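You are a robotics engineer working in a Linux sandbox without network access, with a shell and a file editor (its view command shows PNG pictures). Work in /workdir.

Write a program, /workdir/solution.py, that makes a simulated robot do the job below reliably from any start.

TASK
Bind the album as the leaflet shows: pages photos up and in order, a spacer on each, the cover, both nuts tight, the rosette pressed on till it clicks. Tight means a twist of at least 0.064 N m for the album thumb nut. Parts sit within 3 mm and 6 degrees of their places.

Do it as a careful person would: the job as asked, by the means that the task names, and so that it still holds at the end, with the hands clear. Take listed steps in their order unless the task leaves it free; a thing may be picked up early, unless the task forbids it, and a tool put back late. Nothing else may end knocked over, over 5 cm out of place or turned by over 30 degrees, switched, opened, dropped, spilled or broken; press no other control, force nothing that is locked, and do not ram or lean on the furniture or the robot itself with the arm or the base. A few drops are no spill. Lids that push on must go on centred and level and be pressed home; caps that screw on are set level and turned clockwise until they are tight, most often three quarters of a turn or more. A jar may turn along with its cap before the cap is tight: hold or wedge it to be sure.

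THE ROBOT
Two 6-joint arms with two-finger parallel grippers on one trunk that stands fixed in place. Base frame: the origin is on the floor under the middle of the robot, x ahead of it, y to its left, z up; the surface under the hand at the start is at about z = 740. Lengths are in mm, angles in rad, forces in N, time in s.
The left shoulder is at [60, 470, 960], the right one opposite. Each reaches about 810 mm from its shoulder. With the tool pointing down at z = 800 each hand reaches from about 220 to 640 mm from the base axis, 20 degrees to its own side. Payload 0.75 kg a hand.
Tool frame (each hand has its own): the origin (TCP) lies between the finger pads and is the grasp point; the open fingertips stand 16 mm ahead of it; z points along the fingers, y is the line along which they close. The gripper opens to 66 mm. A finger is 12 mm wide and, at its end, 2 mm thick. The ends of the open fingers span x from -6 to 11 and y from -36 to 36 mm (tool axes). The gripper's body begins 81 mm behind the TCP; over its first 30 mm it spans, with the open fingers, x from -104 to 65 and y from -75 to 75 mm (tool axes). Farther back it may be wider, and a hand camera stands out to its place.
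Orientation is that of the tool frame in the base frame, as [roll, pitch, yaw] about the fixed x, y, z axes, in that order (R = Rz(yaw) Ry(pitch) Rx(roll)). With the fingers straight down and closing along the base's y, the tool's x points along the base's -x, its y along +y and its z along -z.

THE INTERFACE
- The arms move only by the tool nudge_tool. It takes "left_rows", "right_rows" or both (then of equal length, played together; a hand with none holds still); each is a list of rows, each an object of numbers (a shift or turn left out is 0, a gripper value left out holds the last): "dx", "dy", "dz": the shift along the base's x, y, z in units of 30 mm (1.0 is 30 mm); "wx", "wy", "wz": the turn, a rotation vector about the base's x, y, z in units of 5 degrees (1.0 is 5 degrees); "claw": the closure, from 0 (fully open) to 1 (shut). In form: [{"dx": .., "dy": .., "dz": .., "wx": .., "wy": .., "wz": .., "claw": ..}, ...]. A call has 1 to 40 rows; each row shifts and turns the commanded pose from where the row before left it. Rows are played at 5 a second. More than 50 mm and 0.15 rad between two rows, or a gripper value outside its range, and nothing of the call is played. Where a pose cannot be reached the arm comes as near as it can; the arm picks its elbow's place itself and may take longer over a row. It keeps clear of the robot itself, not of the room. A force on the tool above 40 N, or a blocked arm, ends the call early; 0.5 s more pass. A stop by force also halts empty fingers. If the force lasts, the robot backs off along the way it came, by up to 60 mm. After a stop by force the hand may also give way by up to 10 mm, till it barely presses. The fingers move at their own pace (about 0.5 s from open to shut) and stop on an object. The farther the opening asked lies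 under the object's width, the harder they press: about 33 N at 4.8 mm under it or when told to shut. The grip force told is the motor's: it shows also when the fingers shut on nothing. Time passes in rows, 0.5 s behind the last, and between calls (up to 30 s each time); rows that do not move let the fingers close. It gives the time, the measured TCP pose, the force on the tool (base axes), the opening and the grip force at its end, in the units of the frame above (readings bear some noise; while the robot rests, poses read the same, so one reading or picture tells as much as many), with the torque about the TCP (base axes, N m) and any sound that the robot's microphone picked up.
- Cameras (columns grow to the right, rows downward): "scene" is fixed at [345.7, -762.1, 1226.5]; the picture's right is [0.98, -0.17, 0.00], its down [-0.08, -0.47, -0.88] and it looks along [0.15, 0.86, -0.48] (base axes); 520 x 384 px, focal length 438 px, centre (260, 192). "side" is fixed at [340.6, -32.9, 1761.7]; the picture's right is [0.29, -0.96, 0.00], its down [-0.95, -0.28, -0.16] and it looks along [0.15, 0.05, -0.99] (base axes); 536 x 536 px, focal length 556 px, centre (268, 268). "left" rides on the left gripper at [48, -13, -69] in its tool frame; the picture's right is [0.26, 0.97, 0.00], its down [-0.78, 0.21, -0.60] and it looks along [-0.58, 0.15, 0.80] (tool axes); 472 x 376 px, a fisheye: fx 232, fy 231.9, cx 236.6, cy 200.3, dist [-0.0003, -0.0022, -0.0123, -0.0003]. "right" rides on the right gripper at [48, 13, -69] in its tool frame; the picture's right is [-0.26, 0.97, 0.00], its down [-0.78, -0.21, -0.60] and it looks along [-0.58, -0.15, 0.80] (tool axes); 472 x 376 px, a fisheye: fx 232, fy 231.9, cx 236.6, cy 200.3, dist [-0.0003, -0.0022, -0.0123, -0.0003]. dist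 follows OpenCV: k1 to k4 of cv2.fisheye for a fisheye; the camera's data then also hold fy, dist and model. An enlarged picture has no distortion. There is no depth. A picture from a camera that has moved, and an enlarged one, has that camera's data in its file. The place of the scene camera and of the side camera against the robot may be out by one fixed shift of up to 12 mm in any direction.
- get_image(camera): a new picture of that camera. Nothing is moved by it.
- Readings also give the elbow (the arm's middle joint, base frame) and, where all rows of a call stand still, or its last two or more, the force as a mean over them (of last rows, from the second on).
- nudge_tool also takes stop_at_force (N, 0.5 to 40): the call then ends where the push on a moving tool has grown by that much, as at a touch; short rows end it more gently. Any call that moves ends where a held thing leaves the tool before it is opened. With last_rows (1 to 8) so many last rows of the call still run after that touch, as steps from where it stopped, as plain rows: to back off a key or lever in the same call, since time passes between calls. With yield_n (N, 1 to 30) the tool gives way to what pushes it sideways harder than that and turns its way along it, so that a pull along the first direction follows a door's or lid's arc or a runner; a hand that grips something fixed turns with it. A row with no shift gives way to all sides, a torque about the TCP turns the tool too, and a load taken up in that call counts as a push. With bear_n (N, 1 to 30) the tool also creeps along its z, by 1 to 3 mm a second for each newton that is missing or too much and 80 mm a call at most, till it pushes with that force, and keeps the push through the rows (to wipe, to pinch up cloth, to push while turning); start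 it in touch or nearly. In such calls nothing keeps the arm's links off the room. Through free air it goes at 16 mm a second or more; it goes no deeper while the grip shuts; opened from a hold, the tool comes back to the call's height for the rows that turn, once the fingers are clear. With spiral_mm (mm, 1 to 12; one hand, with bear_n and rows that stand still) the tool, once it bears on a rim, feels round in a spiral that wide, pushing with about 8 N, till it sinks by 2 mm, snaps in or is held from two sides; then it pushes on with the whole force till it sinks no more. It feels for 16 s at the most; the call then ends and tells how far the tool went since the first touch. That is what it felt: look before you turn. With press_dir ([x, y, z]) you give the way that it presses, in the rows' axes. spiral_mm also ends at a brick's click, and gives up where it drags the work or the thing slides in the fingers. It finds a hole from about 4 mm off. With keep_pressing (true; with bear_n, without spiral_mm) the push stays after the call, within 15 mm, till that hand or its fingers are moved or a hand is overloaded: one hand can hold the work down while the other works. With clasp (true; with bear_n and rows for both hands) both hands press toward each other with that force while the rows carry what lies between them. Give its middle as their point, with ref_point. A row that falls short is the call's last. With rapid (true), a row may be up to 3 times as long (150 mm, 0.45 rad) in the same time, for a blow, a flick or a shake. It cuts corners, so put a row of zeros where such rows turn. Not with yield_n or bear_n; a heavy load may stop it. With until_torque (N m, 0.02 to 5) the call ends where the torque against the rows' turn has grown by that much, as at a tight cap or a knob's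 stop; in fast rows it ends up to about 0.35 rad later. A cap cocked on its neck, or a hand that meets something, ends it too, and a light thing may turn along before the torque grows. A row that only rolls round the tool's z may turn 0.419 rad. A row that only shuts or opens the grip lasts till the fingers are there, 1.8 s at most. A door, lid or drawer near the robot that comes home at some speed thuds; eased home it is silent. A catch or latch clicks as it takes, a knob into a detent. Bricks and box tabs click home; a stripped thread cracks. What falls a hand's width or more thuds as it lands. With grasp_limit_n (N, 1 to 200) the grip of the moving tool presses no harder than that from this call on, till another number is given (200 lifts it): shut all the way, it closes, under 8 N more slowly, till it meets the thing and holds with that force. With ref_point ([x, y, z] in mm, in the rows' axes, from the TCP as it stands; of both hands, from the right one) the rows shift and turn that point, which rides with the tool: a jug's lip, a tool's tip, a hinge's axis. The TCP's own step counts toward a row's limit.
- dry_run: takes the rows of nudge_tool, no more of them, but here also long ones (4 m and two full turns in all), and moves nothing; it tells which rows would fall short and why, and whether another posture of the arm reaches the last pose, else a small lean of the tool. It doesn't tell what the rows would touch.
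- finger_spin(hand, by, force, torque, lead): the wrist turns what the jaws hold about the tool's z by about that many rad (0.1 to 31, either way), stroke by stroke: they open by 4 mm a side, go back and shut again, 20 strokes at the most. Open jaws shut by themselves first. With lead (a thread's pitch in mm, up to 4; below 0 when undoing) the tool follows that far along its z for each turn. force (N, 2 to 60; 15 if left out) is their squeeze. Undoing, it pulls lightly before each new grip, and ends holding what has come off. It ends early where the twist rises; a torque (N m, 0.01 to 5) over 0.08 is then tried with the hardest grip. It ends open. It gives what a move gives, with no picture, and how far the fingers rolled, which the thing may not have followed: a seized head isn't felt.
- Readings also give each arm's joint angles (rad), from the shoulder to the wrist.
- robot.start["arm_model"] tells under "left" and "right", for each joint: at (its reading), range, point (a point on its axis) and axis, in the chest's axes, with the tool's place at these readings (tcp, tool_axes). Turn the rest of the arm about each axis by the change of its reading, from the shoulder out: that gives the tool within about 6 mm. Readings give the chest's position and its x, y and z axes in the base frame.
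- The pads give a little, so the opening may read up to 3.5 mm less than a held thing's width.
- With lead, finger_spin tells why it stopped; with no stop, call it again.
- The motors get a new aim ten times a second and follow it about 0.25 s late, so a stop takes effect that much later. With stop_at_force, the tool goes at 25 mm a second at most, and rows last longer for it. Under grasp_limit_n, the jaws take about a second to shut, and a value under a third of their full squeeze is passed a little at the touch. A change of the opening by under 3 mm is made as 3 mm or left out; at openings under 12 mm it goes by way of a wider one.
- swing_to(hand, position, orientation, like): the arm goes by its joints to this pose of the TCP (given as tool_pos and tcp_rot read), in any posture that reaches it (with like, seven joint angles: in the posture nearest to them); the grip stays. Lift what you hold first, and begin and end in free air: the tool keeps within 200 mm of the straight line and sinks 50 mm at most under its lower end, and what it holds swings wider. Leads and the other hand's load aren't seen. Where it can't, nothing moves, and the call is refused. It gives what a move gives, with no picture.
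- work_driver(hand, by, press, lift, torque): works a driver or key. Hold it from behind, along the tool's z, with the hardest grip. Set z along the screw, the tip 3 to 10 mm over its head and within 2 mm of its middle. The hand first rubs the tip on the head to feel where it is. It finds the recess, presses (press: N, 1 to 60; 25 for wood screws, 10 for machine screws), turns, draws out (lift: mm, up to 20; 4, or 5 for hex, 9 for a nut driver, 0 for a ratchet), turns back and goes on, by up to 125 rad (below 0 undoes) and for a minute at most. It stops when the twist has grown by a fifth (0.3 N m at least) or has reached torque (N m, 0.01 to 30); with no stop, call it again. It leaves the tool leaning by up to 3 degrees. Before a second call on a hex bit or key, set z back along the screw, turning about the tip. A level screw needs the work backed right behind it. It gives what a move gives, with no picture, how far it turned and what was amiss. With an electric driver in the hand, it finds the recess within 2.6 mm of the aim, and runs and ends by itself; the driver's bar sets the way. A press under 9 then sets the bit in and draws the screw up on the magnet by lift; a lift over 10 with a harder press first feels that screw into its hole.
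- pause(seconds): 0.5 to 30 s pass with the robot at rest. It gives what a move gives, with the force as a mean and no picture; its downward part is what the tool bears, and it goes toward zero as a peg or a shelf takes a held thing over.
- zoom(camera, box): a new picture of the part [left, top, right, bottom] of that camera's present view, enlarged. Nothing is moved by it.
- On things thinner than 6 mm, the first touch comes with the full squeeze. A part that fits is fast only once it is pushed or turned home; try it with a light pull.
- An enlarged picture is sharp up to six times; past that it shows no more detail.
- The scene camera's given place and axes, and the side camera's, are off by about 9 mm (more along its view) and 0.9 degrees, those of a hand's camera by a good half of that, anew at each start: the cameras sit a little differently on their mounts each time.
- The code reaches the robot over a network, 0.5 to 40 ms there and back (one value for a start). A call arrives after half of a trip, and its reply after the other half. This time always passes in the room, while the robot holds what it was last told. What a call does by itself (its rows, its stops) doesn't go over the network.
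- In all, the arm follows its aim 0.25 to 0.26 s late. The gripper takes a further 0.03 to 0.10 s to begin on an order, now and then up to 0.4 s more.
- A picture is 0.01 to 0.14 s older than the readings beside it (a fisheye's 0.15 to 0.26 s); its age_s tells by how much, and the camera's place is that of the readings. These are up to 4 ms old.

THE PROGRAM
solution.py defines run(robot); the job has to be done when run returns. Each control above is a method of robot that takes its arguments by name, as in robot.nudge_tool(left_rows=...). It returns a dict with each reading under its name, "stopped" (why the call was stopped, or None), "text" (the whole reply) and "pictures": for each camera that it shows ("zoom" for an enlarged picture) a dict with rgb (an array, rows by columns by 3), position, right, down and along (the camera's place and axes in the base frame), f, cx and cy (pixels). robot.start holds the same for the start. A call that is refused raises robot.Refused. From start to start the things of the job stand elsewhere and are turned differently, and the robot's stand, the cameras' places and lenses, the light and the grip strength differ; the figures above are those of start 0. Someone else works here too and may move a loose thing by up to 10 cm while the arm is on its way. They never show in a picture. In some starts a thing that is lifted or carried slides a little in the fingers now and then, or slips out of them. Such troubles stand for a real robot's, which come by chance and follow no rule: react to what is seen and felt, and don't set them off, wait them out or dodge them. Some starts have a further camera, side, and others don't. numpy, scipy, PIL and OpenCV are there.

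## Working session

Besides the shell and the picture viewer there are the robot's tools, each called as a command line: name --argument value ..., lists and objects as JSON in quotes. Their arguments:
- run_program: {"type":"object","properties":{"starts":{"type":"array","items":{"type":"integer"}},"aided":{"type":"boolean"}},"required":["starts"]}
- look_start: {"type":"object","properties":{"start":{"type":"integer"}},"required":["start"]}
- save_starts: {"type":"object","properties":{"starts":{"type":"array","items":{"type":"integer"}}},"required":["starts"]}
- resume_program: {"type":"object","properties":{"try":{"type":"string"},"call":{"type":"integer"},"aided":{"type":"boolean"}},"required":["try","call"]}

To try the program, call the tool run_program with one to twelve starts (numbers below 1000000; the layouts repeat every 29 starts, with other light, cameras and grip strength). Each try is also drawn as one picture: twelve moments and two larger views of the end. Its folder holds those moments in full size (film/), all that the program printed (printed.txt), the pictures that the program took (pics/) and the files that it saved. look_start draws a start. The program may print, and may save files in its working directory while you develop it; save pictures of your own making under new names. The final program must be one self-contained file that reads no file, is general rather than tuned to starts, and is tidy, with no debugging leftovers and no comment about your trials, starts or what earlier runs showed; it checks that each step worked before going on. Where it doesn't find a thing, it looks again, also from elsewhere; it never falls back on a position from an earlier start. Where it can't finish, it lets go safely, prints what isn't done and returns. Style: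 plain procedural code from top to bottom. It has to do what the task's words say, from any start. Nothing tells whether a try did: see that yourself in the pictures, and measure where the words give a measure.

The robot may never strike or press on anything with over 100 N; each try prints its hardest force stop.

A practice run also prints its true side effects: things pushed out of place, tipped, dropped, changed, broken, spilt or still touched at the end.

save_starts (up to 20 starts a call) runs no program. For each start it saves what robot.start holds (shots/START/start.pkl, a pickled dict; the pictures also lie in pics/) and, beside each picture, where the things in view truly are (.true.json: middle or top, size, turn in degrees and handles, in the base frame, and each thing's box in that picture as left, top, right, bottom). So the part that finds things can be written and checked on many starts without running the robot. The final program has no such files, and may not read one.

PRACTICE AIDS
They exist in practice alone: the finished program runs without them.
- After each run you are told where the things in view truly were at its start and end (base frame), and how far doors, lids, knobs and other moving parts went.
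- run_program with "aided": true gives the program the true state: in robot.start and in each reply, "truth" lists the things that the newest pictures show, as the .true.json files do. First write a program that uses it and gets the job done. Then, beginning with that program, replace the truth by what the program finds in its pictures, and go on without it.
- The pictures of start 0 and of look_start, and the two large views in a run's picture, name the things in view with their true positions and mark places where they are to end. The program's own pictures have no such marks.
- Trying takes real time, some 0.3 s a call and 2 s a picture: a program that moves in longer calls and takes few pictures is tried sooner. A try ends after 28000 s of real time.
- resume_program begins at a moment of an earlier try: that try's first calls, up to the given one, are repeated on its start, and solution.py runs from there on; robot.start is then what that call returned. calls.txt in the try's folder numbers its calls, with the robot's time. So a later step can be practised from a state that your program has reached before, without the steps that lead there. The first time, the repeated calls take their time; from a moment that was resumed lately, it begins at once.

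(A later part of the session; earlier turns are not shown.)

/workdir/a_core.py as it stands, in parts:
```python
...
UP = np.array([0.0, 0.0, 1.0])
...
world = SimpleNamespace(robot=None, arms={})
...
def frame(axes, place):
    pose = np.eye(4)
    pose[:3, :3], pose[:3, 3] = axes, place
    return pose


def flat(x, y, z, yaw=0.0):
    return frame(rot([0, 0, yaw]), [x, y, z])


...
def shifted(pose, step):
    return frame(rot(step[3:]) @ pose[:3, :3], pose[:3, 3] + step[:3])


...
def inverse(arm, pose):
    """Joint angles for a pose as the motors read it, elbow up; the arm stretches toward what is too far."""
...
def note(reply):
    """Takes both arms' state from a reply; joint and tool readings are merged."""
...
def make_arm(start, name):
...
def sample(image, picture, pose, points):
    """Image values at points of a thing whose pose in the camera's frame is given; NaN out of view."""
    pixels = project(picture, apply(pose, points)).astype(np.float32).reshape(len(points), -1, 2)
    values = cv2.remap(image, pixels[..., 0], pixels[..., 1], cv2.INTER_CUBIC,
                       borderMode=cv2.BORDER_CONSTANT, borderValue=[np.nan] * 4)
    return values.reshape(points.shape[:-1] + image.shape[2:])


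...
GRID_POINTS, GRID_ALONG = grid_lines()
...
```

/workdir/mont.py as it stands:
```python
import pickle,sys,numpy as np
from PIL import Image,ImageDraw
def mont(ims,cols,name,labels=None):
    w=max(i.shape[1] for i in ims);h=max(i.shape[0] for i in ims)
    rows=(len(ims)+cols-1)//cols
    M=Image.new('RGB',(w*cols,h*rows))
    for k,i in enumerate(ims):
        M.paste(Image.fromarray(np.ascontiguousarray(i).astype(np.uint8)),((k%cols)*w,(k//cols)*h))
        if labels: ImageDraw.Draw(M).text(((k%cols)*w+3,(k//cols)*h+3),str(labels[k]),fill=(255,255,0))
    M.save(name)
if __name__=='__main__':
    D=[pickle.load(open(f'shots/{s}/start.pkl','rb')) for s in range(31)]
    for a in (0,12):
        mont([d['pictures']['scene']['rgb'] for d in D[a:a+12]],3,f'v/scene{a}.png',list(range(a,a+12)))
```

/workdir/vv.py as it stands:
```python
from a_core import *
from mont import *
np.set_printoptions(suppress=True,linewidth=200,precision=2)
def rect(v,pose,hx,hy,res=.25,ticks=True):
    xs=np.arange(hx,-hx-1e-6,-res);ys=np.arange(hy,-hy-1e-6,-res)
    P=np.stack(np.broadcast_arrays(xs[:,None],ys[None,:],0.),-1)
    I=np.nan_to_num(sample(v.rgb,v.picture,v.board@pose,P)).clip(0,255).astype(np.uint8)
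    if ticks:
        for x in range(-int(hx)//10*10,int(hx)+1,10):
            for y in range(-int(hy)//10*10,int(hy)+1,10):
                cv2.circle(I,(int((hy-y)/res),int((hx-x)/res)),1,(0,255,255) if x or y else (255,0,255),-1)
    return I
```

run_program --starts '[6,27]' --aided true

```text
start 6: the program ran to its end; ended at 173 s after 67 calls; force stops 0; side effects: none; picture: runs/015_start6/film.png
truly, at the start (base frame, mm): red album page middle [635.0, 295.0, 755.0], turned -90.0 degrees; spacer strip middle [480.0, -100.0, 754.0], turned -90.0 degrees; cream album page middle [480.0, 205.0, 755.0], turned -90.0 degrees; spacer strip middle [480.0, -148.0, 754.0], turned -90.0 degrees; green album page middle [480.0, 385.0, 755.0], turned -90.0 degrees; spacer strip middle [480.0, -196.0, 754.0], turned -90.0 degrees; pink album page middle [635.0, 205.0, 755.0], turned -90.0 degrees; spacer strip middle [480.0, -244.0, 754.0], turned -90.0 degrees; blue album page middle [480.0, 295.0, 755.0], turned -90.0 degrees; spacer strip middle [480.0, -292.0, 754.0], turned -90.0 degrees; album front cover middle [635.0, -105.0, 757.0], turned -90.0 degrees; album thumb nut middle [571.0, -181.0, 752.0], turned -81.0 degrees; album thumb nut middle [554.0, -358.0, 746.0], turned -99.0 degrees; red rosette middle [729.0, -190.0, 750.0], turned -102.0 degrees; album back cover middle [505.0, 50.0, 765.0], turned -90.0 degrees; brown project board middle [560.0, 50.0, 746.0], turned -90.0 degrees
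truly, at the end (base frame, mm): red album page middle [635.0, 295.0, 755.0], turned -90.0 degrees; spacer strip middle [480.0, -100.0, 754.0], turned -90.0 degrees; cream album page middle [480.0, 205.0, 755.0], turned -90.0 degrees; spacer strip middle [480.0, -148.0, 754.0], turned -90.0 degrees; green album page middle [480.0, 385.0, 755.0], turned -90.0 degrees; spacer strip middle [480.0, -196.0, 754.0], turned -90.0 degrees; pink album page middle [635.0, 205.0, 755.0], turned -90.0 degrees; spacer strip middle [480.0, -244.0, 754.0], turned -90.0 degrees; blue album page middle [480.0, 295.0, 755.0], turned -90.0 degrees; spacer strip middle [480.0, -292.0, 754.0], turned -90.0 degrees; album front cover middle [635.0, -105.0, 757.0], turned -90.0 degrees; album thumb nut middle [571.0, -181.0, 752.0], turned -81.0 degrees; album thumb nut middle [554.0, -358.0, 746.0], turned -99.0 degrees; red rosette middle [729.0, -190.0, 750.0], turned -102.0 degrees; photo album leaflet middle [835.0, 50.0, 873.0], turned -90.0 degrees; brown project board middle [560.0, 50.0, 746.0], turned -90.0 degrees
.      0.      0.      0.     -0.     -0.01    0.02   -0.02    0.01    0.93    0.01   14.61]
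  locate right 403 0.89 0.13 [ 0.   1.8 -1.8 -4.4 -2.4  1.2]
rim [1.26 2.3  5.17]
  locate left 428 0.93 0.12 [ 2.7 -2.6  0.7 -9.  -0.3 -1.7]
T survey [-3.3 -0.2 -3.   6.   6.8 -3.1] [ 0.57  0.34  1.74 -0.54  0.61 -2.24]
  locate left 238 0.92 0.11 [ 0.3 -0.5  0.4 -0.3 -0.4  1.1]
T red album [-0.  -1.   1.4 -3.1 -0.2 -1.5] [ 0.39  0.7   1.48 -0.5   0.46 -2.41]
G 12 [ 0.5 -0.4  2.6 -4.2 -7.2  2. ]
G 15 [ 0.4 -0.9  0.7  6.2 -5.5 -4.8]
  locate left 146 0.86 0.11 [-0.5  0.4 -0.1  6.6 -3.1 -1. ]
T green [ 0.1 -1.2 -0.5 -0.7 -2.5  4.9] [ 0.29  0.28  2.27 -1.4   0.15 -1.56]
G 12 [-0.5  0.1 -0.1  1.5 -1.2 -2.5]
G 15 [ 0.1  0.9 -0.1  0.1 -0.9  1.6]
  locate left 290 0.92 0.1 [ 1.7  0.4  0.1 -4.8 -2.6  2. ]
T back [-0.  -0.6  0.   2.3 -0.8 -4.8] [ 0.86  0.74  1.4  -0.51  0.53 -2.34]
  locate right 387 0.84 0.14 [ 1.  -0.8  0.6  1.9 -2.3 -7.6]
T survey [-1.7 -0.7 -1.4 -1.9  6.1 -1.1] [ 0.64  0.41  1.63 -0.55  0.72 -2.16]
  locate right 409 0.87 0.14 [-1.2  3.2 -0.1  1.  -0.  15. ]
T survey [ 0.8 -0.5 -0.1  1.2 -0.9 -0.5] [ 1.1   0.48  1.51 -0.64  0.99 -1.75]
  locate right 321 0.86 0.12 [-1.  -3.6 -2.3  1.1  5.1 -4.2]
T front [ -2.4  -1.7  -3.5 -10.4   8.2   1.3] [ 0.68  1.08  0.74 -0.46  0.93 -2.26]
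G 12 [  1.3   0.9   4.3   7.3 -10.8   2.2]
G 15 [-0.4  1.  -1.5  3.3  0.5  4.2]
  locate right 338 0.9 0.13 [ 0.3 -0.1  1.2 -2.7 -3.8 -0.2]
T spacer [0.9 0.5 1.3 0.6 0.4 2.1] [ 0.9   0.69  1.52 -0.75  0.72 -1.73]
G 12 [-0.1 -0.   0.7  0.9 -1.7  1.2]
G 15 [ 0.6  0.1  1.   3.8 -5.3 -2.8]
  locate right 361 0.87 0.11 [-1.   1.3 -1.4  7.2  0.2 -1.1]
T nut [  0.4   1.1  -0.6  45.6  23.2 -75.9] [ 0.52  0.67  1.55 -0.02  0.38  3.05]
G 20 [-0.6  0.7 -0.6  2.4 -0.8  2.3]
  locate right 312 0.91 0.1 [-0.1  0.7  0.5  1.   0.4 -0. ]
  locate right 116 0.87 0.12 [-0.8 -1.6 -0.8 -1.   0.8 -1.1]
T nut [ -0.8   0.1  -0.8  26.9  13.3 -93.4] [ 0.23  0.56  1.64 -0.04  0.7   3.05]
G 20 [ -0.    0.1   0.9   5.6  -7.6 -11.4]
  locate right 85 0.86 0.1 [-0.4 -0.  -0.1  0.1  0.7 -0.2]
  locate right 212 0.92 0.11 [ 0.2 -1.   0.1 -1.9 -3.2 -2.8]
T rosette [  1.    1.3   0.7 -54.5 -28.7  72.1] [ 0.4   1.11  0.74 -0.03  0.6  -3.04]
G 20 [0.4 1.  0.2 3.7 1.1 1.2]
  locate right 159 0.88 0.11 [-0.5 -0.1 -1.1 -0.6  1.7  0.5]
left [[-0.25 16.3   9.01  2.16  2.59 -1.81]
 [ 0.66 16.97  5.62  2.16  1.57  7.45]]
right [[ 0.36 20.45  7.83  0.67  3.09 44.24]
 [ 2.45 12.45  4.83  5.32  6.07 48.  ]]
calls 67 real 96

start 27: the program ran to its end; ended at 175 s after 66 calls; force stops 0; side effects: none; picture: runs/015_start27/film.png
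truly, at the start (base frame, mm): red album page middle [635.0, 295.0, 755.0], turned -90.0 degrees; spacer strip middle [480.0, -100.0, 754.0], turned -90.0 degrees; cream album page middle [480.0, 205.0, 755.0], turned -90.0 degrees; spacer strip middle [480.0, -148.0, 754.0], turned -90.0 degrees; green album page middle [480.0, 385.0, 755.0], turned -90.0 degrees; spacer strip middle [480.0, -196.0, 754.0], turned -90.0 degrees; pink album page middle [635.0, 205.0, 755.0], turned -90.0 degrees; spacer strip middle [480.0, -244.0, 754.0], turned -90.0 degrees; blue album page middle [480.0, 295.0, 755.0], turned -90.0 degrees; spacer strip middle [480.0, -292.0, 754.0], turned -90.0 degrees; album front cover middle [635.0, -105.0, 757.0], turned -90.0 degrees; album thumb nut middle [435.0, -371.0, 746.0], turned -177.0 degrees; album thumb nut middle [392.0, -288.0, 748.0], turned 143.0 degrees; red rosette middle [633.0, -298.0, 752.0], turned -24.0 degrees; album back cover middle [505.0, 50.0, 765.0], turned -90.0 degrees; brown project board middle [560.0, 50.0, 746.0], turned -90.0 degrees
truly, at the end (base frame, mm): red album page middle [635.0, 295.0, 755.0], turned -90.0 degrees; spacer strip middle [480.0, -100.0, 754.0], turned -90.0 degrees; cream album page middle [480.0, 205.0, 755.0], turned -90.0 degrees; spacer strip middle [480.0, -148.0, 754.0], turned -90.0 degrees; green album page middle [480.0, 385.0, 755.0], turned -90.0 degrees; spacer strip middle [480.0, -196.0, 754.0], turned -90.0 degrees; pink album page middle [635.0, 205.0, 755.0], turned -90.0 degrees; spacer strip middle [480.0, -244.0, 754.0], turned -90.0 degrees; blue album page middle [480.0, 295.0, 755.0], turned -90.0 degrees; spacer strip middle [480.0, -292.0, 754.0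], turned -90.0 degrees; album front cover middle [635.0, -105.0, 757.0], turned -90.0 degrees; album thumb nut middle [500.0, -406.0, 746.0], turned -179.0 degrees; album thumb nut middle [392.0, -288.0, 748.0], turned 143.0 degrees; red rosette middle [633.0, -298.0, 752.0], turned -24.0 degrees; grey basket middle [560.0, -550.0, 780.0], turned -180.0 degrees; red t-shirt middle [570.0, -553.0, 776.0], its own corners (two of the hem, then the upper outer ends) [[565.0, -474.0, 745.0], [573.0, -546.0, 745.0], [471.0, -602.0, 745.0], [646.0, -498.0, 745.0]], the middle of its top edge [547.0, -637.0, 749.0], 20% lying open
 ] 92 92 0.07051875895811151
board right 501 0.1617278393555305 [-543.5   -38.58 -746.7     0.      0.     -0.07   -0.      0.     -0.      0.07   -0.02    0.01    0.97    0.01   14.61]
  locate right 400 0.9 0.13 [ 0.4  1.3 -0.7 -2.1  1.9  0.9]
rim [1.06 1.96 3.3 ]
  locate left 400 0.93 0.12 [ 1.4  1.3  1.9 -6.4 -5.4  2.5]
T survey [-1.3 -0.4 -0.4  2.5 -0.6 -4.4] [ 0.54  0.33  1.76 -0.47  0.62 -2.23]
  locate left 240 0.9 0.09 [ 0.8 -0.4  0.8 -0.9 -3.7 -0.6]
T red album [-0.6 -1.1  0.4  1.6 -1.6  1.3] [ 0.35  0.7   1.48 -0.4   0.47 -2.44]
G 12 [-0.9 -0.1 -0.1 -4.9  4.4  3.4]
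G 15 [ 0.6 -0.8 -0.1 -1.6 -3.4 -4.5]
  locate left 165 0.9 0.1 [ 0.1  1.5  0.6  2.8 -4.   4.7]
T green [-0.   0.8 -1.7  1.4  3.8  4.3] [ 0.26  0.28  2.27 -1.31  0.16 -1.57]
G 12 [ 0.2 -0.   0.8 -0.3 -4.9 -5.4]
G 15 [-0.   0.8  0.1  4.4 -3.4 -1.6]
  locate left 334 0.93 0.09 [-0.1  0.2 -1.8  1.7  0.8 -2.3]
T back [-1.1  1.9 -2.1  2.3  3.5  4.1] [ 0.83  0.74  1.39 -0.43  0.54 -2.35]
  locate right 391 0.85 0.14 [ 4.2  6.4 -0.1  7.3  8.6  1.2]
T survey [-0.9  0.3 -0.4  2.5  0.7 -1.2] [ 0.67  0.42  1.61 -0.58  0.7  -2.23]
  locate right 408 0.88 0.15 [ 0.8 -0.3 -1.1 -5.  -1.9  1.7]
T survey [-0.6 -0.7 -1.5 -3.9 -0.6  0.2] [ 1.12  0.48  1.51 -0.69  0.96 -1.78]
  locate right 347 0.91 0.11 [0.9 0.8 1.  6.8 0.9 2.9]
T front [-0.3  0.2 -2.5  1.9 -0.6  3.9] [ 0.71  1.07  0.75 -0.51  0.91 -2.3 ]
G 12 [ 1.   0.8  3.3  4.1 -4.8 -0.8]
G 15 [ 0.1  0.3  0.9  1.1 -2.2  3.5]
  locate right 355 0.89 0.14 [-0.3 -1.6  0.2 -3.9 -1.2 -3.5]
T spacer [ 1.2  1.4  1.7  3.5 -1.2 -0.2] [ 0.93  0.68  1.54 -0.8   0.69 -1.76]
G 12 [ 0.6  0.8  0.6  5.5 -5.8  1.7]
G 15 [ 0.3  0.5  1.6  5.2 -0.7 -3.9]
  locate right 71 0.87 0.14 [ 0.3  1.6  1.2  7.  -7.3 -1.8]
T nut [ -1.8  -1.3  -2.  -40.2  -2.  141.4] [ 0.3   0.26  2.18 -0.07  0.43 -3.05]
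G 20 [  0.1  -0.4  -0.2   2.5 -10.9  -6.4]
  locate right 53 0.65 0.17 [ 0.1 -0.3 -0.3  1.4  0.  -3. ]
  NOLOCK right
T nut [  2.3   0.8   0.8  19.3   3.  -63.3] [ 0.54  0.25  2.21 -0.08  0.43  3.03]
G 20 [ -1.    0.2  -1.1  19.9   3.4 -58.4]
  NOLOCK right
  locate right 245 0.86 0.15 [ 0.1  0.5 -1.2 -2.9  0.   1.2]
T rosette [ -1.3  -0.2  -2.2 -75.3 -14.8 122.8] [ 0.32  0.69  1.51 -0.09  0.36 -3.03]
G 20 [ 0.4  0.5  1.7  7.7 -4.4 -6.7]
  locate right 206 0.88 0.14 [-0.4  0.  -0.1 -0.7  0.1  0.7]
left [[ 2.67 16.59  8.73  0.74  0.03  3.79]
 [ 2.12 16.12  6.83  2.05  1.56  0.  ]]
right [[ 0.78 18.93  8.24 -4.08  0.74 88.69]
 [ 2.78 14.47  4.05  8.24  1.46 92.29]]
calls 66 real 95
```

```bash
cd /workdir && cat > jj.py <<'E'
import sys,pickle
from a_core import *
np.set_printoptions(suppress=True,linewidth=200,precision=1)
D=pickle.load(open(sys.argv[1]+'/rec.pkl','rb'));a,b=int(sys.argv[2]),int(sys.argv[3])
for n in('left','right'): world.arms[n]=make_arm(D['start'],n)
note(D['start']);cmd={}
for i,(k,kw,r) in enumerate(D['rec'],1):
    if k=='swing_to': cmd[kw['hand']]=frame(Rotation.from_euler('xyz',kw['orientation']).as_matrix(),kw['position'])
    if 'left_joint angles' not in r: continue
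    q0={n:x.q for n,x in world.arms.items()};note(r)
    for n,arm in world.arms.items():
        rows=kw.get(n+'_rows')
        if rows:
            A=[]
            for x in rows:
                cmd[n]=shifted(cmd[n],np.r_[[x.get(c,0)*30 for c in('dx','dy','dz')],[np.radians(x.get(c,0)*5) for c in('wx','wy','wz')]]);A.append(inverse(arm,cmd[n]))
            if a<=i<=b: print(i,n[0],len(rows),r['clock'],'dq',(arm.q-q0[n])*1e3,'lag',(arm.q-A[max(-2,-len(A))])*1e3,'off centre',(arm.q-A[-1])*1e3,r[n+'_force'])
E
python3 jj.py runs/015_start6 38 56
```

```text
38 r 17 88.0 dq [ 457.8   73.7 -120.2  -89.   274.8  417. ] lag [-0.4  6.9 14.6  5.5  7.3 -5.2] off centre [ 2.9 19.3  6.2  3.9  4.  -1.9] [-1.4, -3.8, -0.8]
40 r 22 93.1 dq [-419.9  594.6 -768.2  177.2  -61.7 -510. ] lag [ 2.9  7.   5.4  5.6  1.7 -2.2] off centre [ 0.1 20.5 -2.2  3.6 -2.   0.9] [1.2, 0.9, -0.2]
42 r 8 95.4 dq [ 0.3 29.2 -7.2 -2.9 -7.3  7.4] lag [ 0.6 15.8 -3.8  9.3 11.9 -6.3] off centre [ 0.6 29.1 -3.8  6.5  9.6 -4. ] [-7.9, -7.4, 1.1]
43 r 9 97.8 dq [ -0.3  25.4  -4.4 -11.9 -15.4  16.2] lag [ 0.2 10.8 -1.1  4.5 14.9 -2.6] off centre [ 0.2 21.9 -1.1  0.8 10.3  0.6] [-9.2, -8.4, 0.8]
44 r 24 103.1 dq [ 220.4 -443.7  793.4 -274.  -189.3  506. ] lag [-0.   7.6  4.  -0.7  4.1  4.3] off centre [ 2.8 19.8 11.7 -2.3  0.2  7.5] [-1.1, -1.3, -1.2]
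46 r 8 105.4 dq [ -0.3  26.7  -1.1 -18.7 -17.4  25.7] lag [ 1.1  8.9  8.   2.8  4.1 -0.7] off centre [ 1.1 20.9  8.   2.2  0.4  0.7] [-1.2, -2.0, -0.5]
47 r 9 107.8 dq [ -0.2  33.2  -2.2 -18.9 -20.4  23.4] lag [  1.3   9.5   6.9  11.    6.9 -12.1] off centre [  1.3  21.2   6.9  10.3   3.3 -10.9] [-2.6, -2.1, -1.2]
48 r 40 116.5 dq [ -94.6 -120.9    6.9  250.7  -11.  1108.3] lag [-1.7 33.2  2.1 10.6  2.9 57.6] off centre [ 3.2 34.   1.7  1.5  7.4 -7.4] [3.8, 5.4, -3.7]
49 r 40 125.0 dq [-215.7   -5.7   17.3  391.9 -197.2 2817.7] lag [-0.9  8.   3.2  3.5 -0.9 58.7] off centre [ 3.7  7.7  2.8 -4.9  3.2 -0.8] [-0.8, -0.1, 2.3]
50 r 34 132.3 dq [-69.7  49.4   7.6 129.4 -94.6 801. ] lag [ 2.8  4.6  4.9 -2.9  7.5  4.8] off centre [ 0.4 16.6 10.6 -1.4  4.   4.8] [-2.2, -1.1, 0.2]
52 r 10 135.0 dq [ -0.7  41.   -0.8  -6.  -38.2   5.9] lag [ 0.3  5.6  8.4 -7.   7.1 10.8] off centre [ 0.3 18.3  8.4 -7.   2.8 10.8] [-1.9, -1.9, -0.7]
55 r 24 140.5 dq [-289.1 -148.9   90.3   -9.8  365.1   -3.6] lag [ 4.4  3.5  7.  -2.9 -1.4  6.9] off centre [ 2.  16.8 12.1 -5.6 -5.9  6.9] [-1.0, -1.2, -0.6]
```

```bash
cd /workdir && python3 - <<'E'
from vv import *
ims=[];lab=[]
for r in('015_start6','015_start27'):
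    X=pickle.load(open(f'runs/{r}/rec.pkl','rb'))['extra']
    for e in X:
        if 'zoom' in e[0]: ims.append(cv2.resize(e[2].rgb.clip(0,255),(300,300),interpolation=cv2.INTER_AREA));lab.append(e[0])
    for e in X:
        if 'low' in e[0]: ims.append(rect(e[2],flat(e[3][0],e[3][1],e[3][2]+5.5),30,30,.2,False)[:300,:300]);lab.append(e[0])
mont(ims,6,'v/a.png',lab)
E
```

```text
(no output)
```

View /workdir/v/a.png

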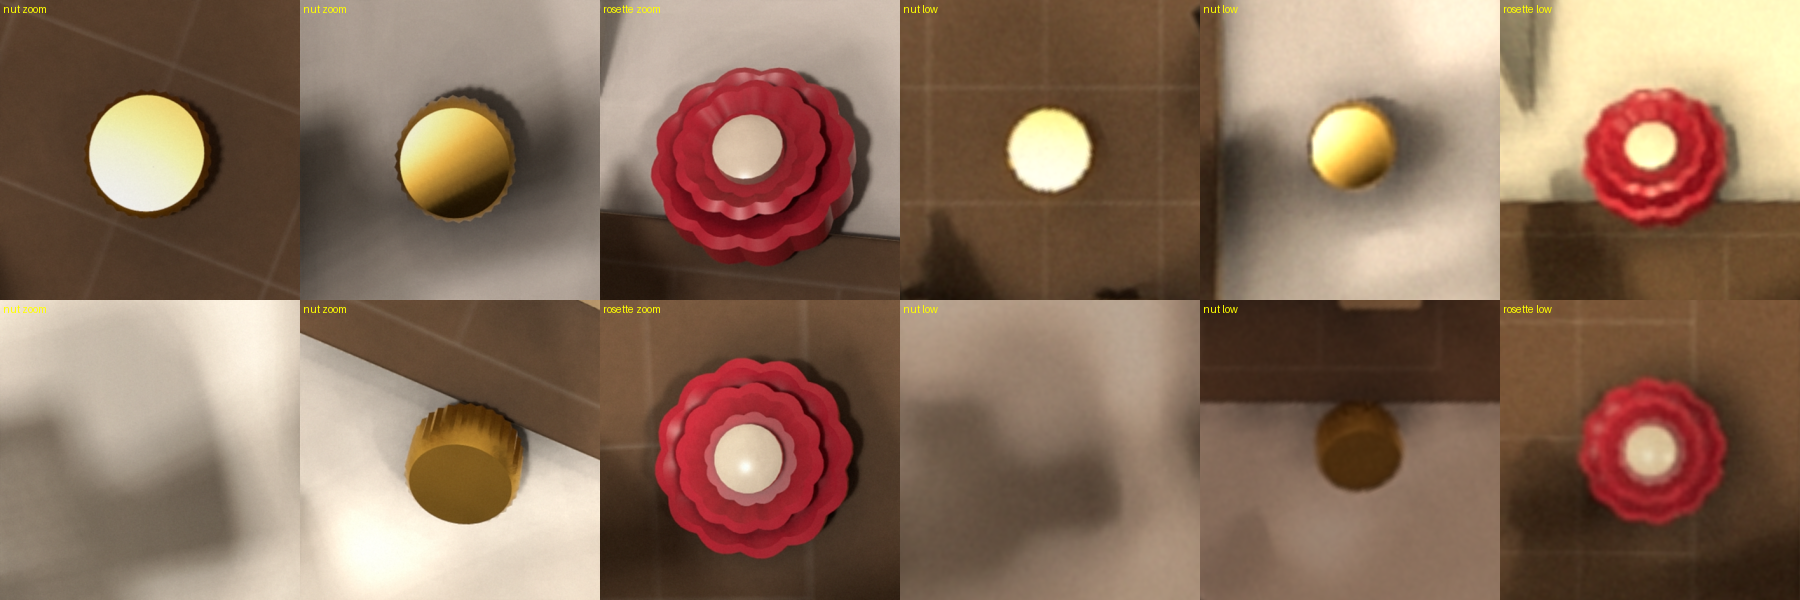

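```bash
cd /workdir && python3 - <<'E'
from vv import *
ims=[];lab=[]
for r in('015_start6','015_start27'):
    X=pickle.load(open(f'runs/{r}/rec.pkl','rb'))['extra']
    for e in X:
        if 'zoom' in e[0]: continue
        v=e[2];raw=v.picture['rgb'].astype(np.float32)
        g=v.rgb.sum((0,1))/raw.sum((0,1))
        c=sample(cv2.GaussianBlur(raw,(0,0),1),v.picture,v.board,GRID_POINTS+np.cross(UP,GRID_ALONG)*8);c=c[np.isfinite(c).all(1)]
        m=(c[:,0]>1.1*c[:,1])&(c[:,0]<1.75*c[:,1])&(c[:,1]>1.1*c[:,2])&(c[:,0]>45)&(c[:,0]<190)
        print(r[4:],e[0],e[1],g,raw[60:320,60:410].mean().round(),m.sum(),np.percentile(c[m],75,axis=0),np.percentile(raw.reshape(-1,3),97,axis=0))
        if e[1]=='right' and r=='015_start27': ims.append(raw)
mont(ims[:1]+ims[4:9],3,'v/a.png')
E
```

```text
start6 survey left [1.21 1.15 1.06] 77.0 875 [97.85 73.09 52.59] [202. 192. 180.]
start6 red album left [1.35 1.29 1.16] 63.0 337 [95.64 71.33 51.78] [187. 175. 165.]
start6 green left [1.34 1.29 1.21] 81.0 270 [96.14 72.06 52.28] [191. 183. 174.]
start6 back left [1.16 1.11 1.03] 57.0 460 [103.31  76.99  55.68] [202. 193. 181.]
start6 survey right [0.96 0.95 0.88] 96.0 825 [123.37  89.55  64.49] [252. 236. 222.]
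start6 survey right [1.01 1.   0.93] 115.0 864 [120.02  86.9   62.38] [234. 219. 206.]
start6 front right [0.93 0.92 0.85] 73.0 483 [126.94  92.24  66.43] [231. 212. 196.]
start6 spacer right [0.98 0.97 0.9 ] 83.0 544 [119.21  86.57  62.42] [235. 221. 207.]
start6 nut right [1.07 1.06 0.99] 63.0 543 [112.07  80.92  58.1 ] [219. 205. 191.]
start6 nut low right [1.08 1.07 1.  ] 60.0 434 [111.98  81.06  58.05] [200. 181. 164.]
start6 nut right [1.04 1.04 0.96] 101.0 239 [115.45  83.68  60.02] [237. 222. 207.]
start6 nut low right [1.11 1.09 1.04] 99.0 178 [115.3   83.97  59.9 ] [237. 221. 206.]
start6 rosette right [1.13 1.1  0.96] 113.0 311 [121.88  88.86  64.6 ] [245. 228. 213.]
start6 rosette low right [1.19 1.18 0.99] 102.0 251 [115.47  83.88  61.03] [231. 215. 200.]
start27 survey left [0.85 0.84 0.79] 111.0 960 [137.07 100.12  70.94] [247. 244. 233.]
start27 red album left [0.8  0.78 0.72] 109.0 454 [159.34 116.73  83.87] [255. 255. 253.]
start27 green left [0.85 0.83 0.76] 130.0 347 [150.53 110.89  79.49] [255. 255. 249.]
start27 back left [0.82 0.8  0.76] 88.0 551 [144.07 104.98  74.24] [253. 251. 241.]
start27 survey right [0.89 0.87 0.82] 107.0 886 [132.97  97.73  69.09] [255. 254. 243.]
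start27 survey right [0.85 0.83 0.78] 135.0 826 [138.83 102.37  72.61] [252. 250. 237.]
start27 front right [0.81 0.78 0.72] 94.0 574 [152.67 112.69  80.49] [255. 255. 249.]
start27 spacer right [0.84 0.82 0.77] 100.0 605 [138.93 102.73  72.9 ] [254. 253. 240.]
start27 nut right [0.77 0.74 0.7 ] 147.0 221 [148.37 110.79  79.2 ] [255. 255. 253.]
start27 nut low right [0.73 0.66 0.62] 140.0 149 [142.96 107.59  76.23] [255. 255. 243.]
start27 nut right [0.61 0.49 0.43] 171.0 56 [143.52 107.41  78.92] [255. 255. 255.]
start27 nut low right [0.61 0.52 0.48] 158.0 39 [133.99  99.73  72.73] [255. 255. 245.]
start27 rosette right [0.84 0.81 0.75] 109.0 589 [139.7  104.2   75.23] [255. 255. 242.]
start27 rosette low right [0.91 0.87 0.8 ] 102.0 418 [137.82 102.62  74.  ] [254. 251. 239.]
```

View /workdir/v/a.png

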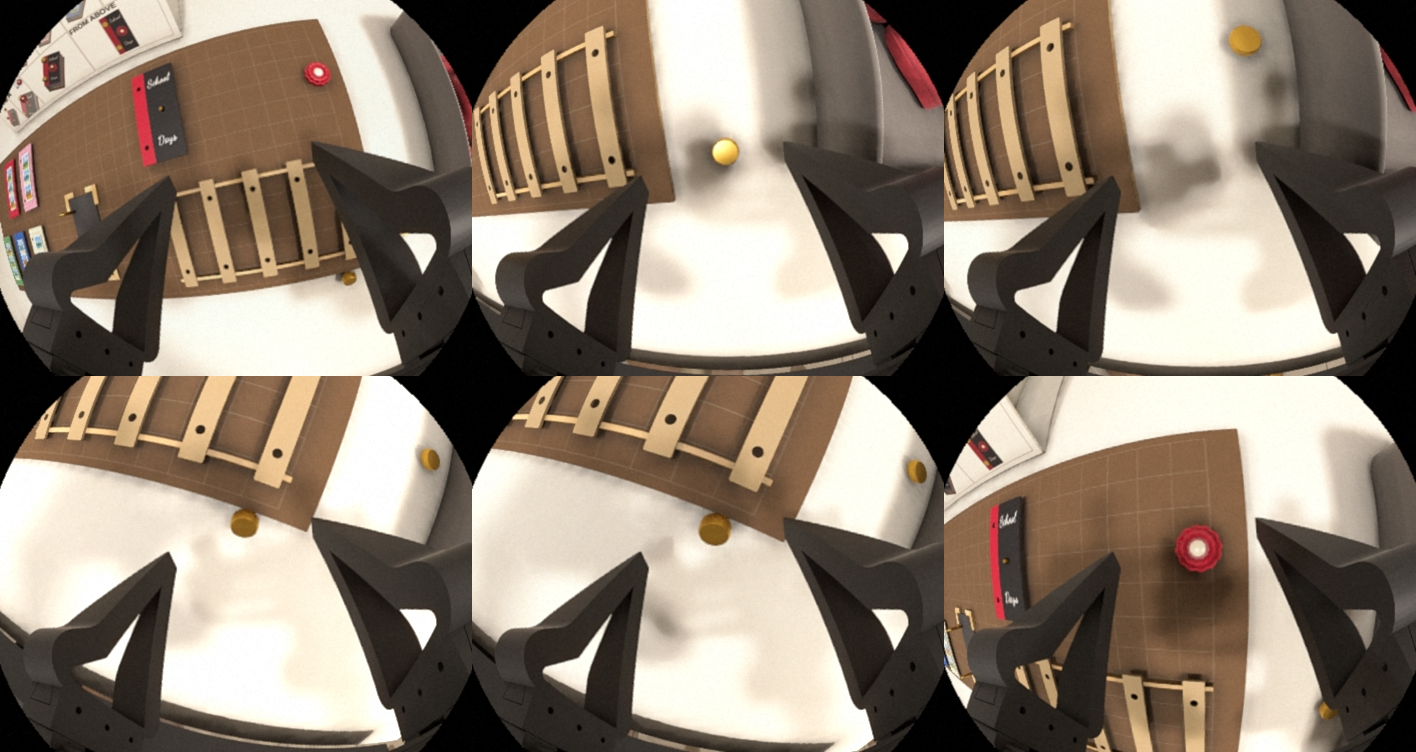

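```bash
cd /workdir && python3 - <<'E'
from vv import *
def med(v,p,z,x0,x1,y0,y1):
    P=np.stack(np.broadcast_arrays(p[0]+np.arange(x0,x1)[:,None],p[1]+np.arange(y0,y1)[None],float(z)),-1)
    c=sample(cv2.GaussianBlur(v.rgb,(0,0),1.5),v.picture,v.board,P).reshape(-1,3);c=c[np.isfinite(c).all(1)]
    return np.median(c,0).round() if len(c) else None
for r in('009_start2','015_start6','015_start27'):
    X=pickle.load(open(f'runs/{r}/rec.pkl','rb'))['extra']
    v=X[0][2];print(r)
    for n,p in(('red',(75,245)),('pink',(75,155)),('cream',(-80,155)),('blue',(-80,245)),('green',(-80,335))): print(' ',n,med(v,p,9,-30,30,11,25),end='')
    print('\n  back',med(v,(-55,0),3,-30,30,-20,10),'table',med(v,(-190,180),-6,-10,10,-30,30))
    v=[e for e in X if e[1]=='right'][0][2]
    print('  stripe',med(v,(75,-155),10,-30,30,14,26),'black',med(v,(75,-155),10,-20,20,-25,5),'spacer',med(v,(-80,-246),10,-30,30,-5,5),med(v,(-80,-294),10,-30,30,-5,5))
X=pickle.load(open(f'runs/014_start1/rec.pkl','rb'))['extra']
X2=pickle.load(open(f'runs/015_start27/rec.pkl','rb'))['extra']
mont([rect(X[35][2],flat(-80,155,7),90,70,.3),rect(X[35][2],flat(-55,0,7),90,70,.3),rect([e for e in X2 if e[0]=='spacer'][0][2],flat(-80,-150,7),90,70,.3)],3,'v/a.png')
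E
```

```text
009_start2
  red [179.  43.  56.]  pink [217. 145. 148.]  cream [214. 197. 160.]  blue [ 62.  86. 130.]  green [102. 135.  87.]
  back [74. 67. 60.] table [204. 187. 163.]
  stripe [196.  43.  55.] black [51. 45. 40.] spacer [201. 163. 112.] [201. 162. 112.]
015_start6
  red [196.  49.  62.]  pink [240. 157. 159.]  cream [171. 153. 121.]  blue [37. 54. 83.]  green [40. 34. 29.]
  back [26. 22. 18.] table [237. 216. 187.]
  stripe [197.  48.  58.] black [57. 51. 45.] spacer [149. 118.  79.] [132. 103.  69.]
015_start27
  red [185.  51.  62.]  pink [204. 150. 151.]  cream [176. 159. 126.]  blue [48. 65. 95.]  green [48. 42. 36.]
  back [31. 27. 22.] table [211. 206. 185.]
  stripe [192.  48.  58.] black [56. 51. 45.] spacer [163. 132.  88.] [154. 124.  82.]
```

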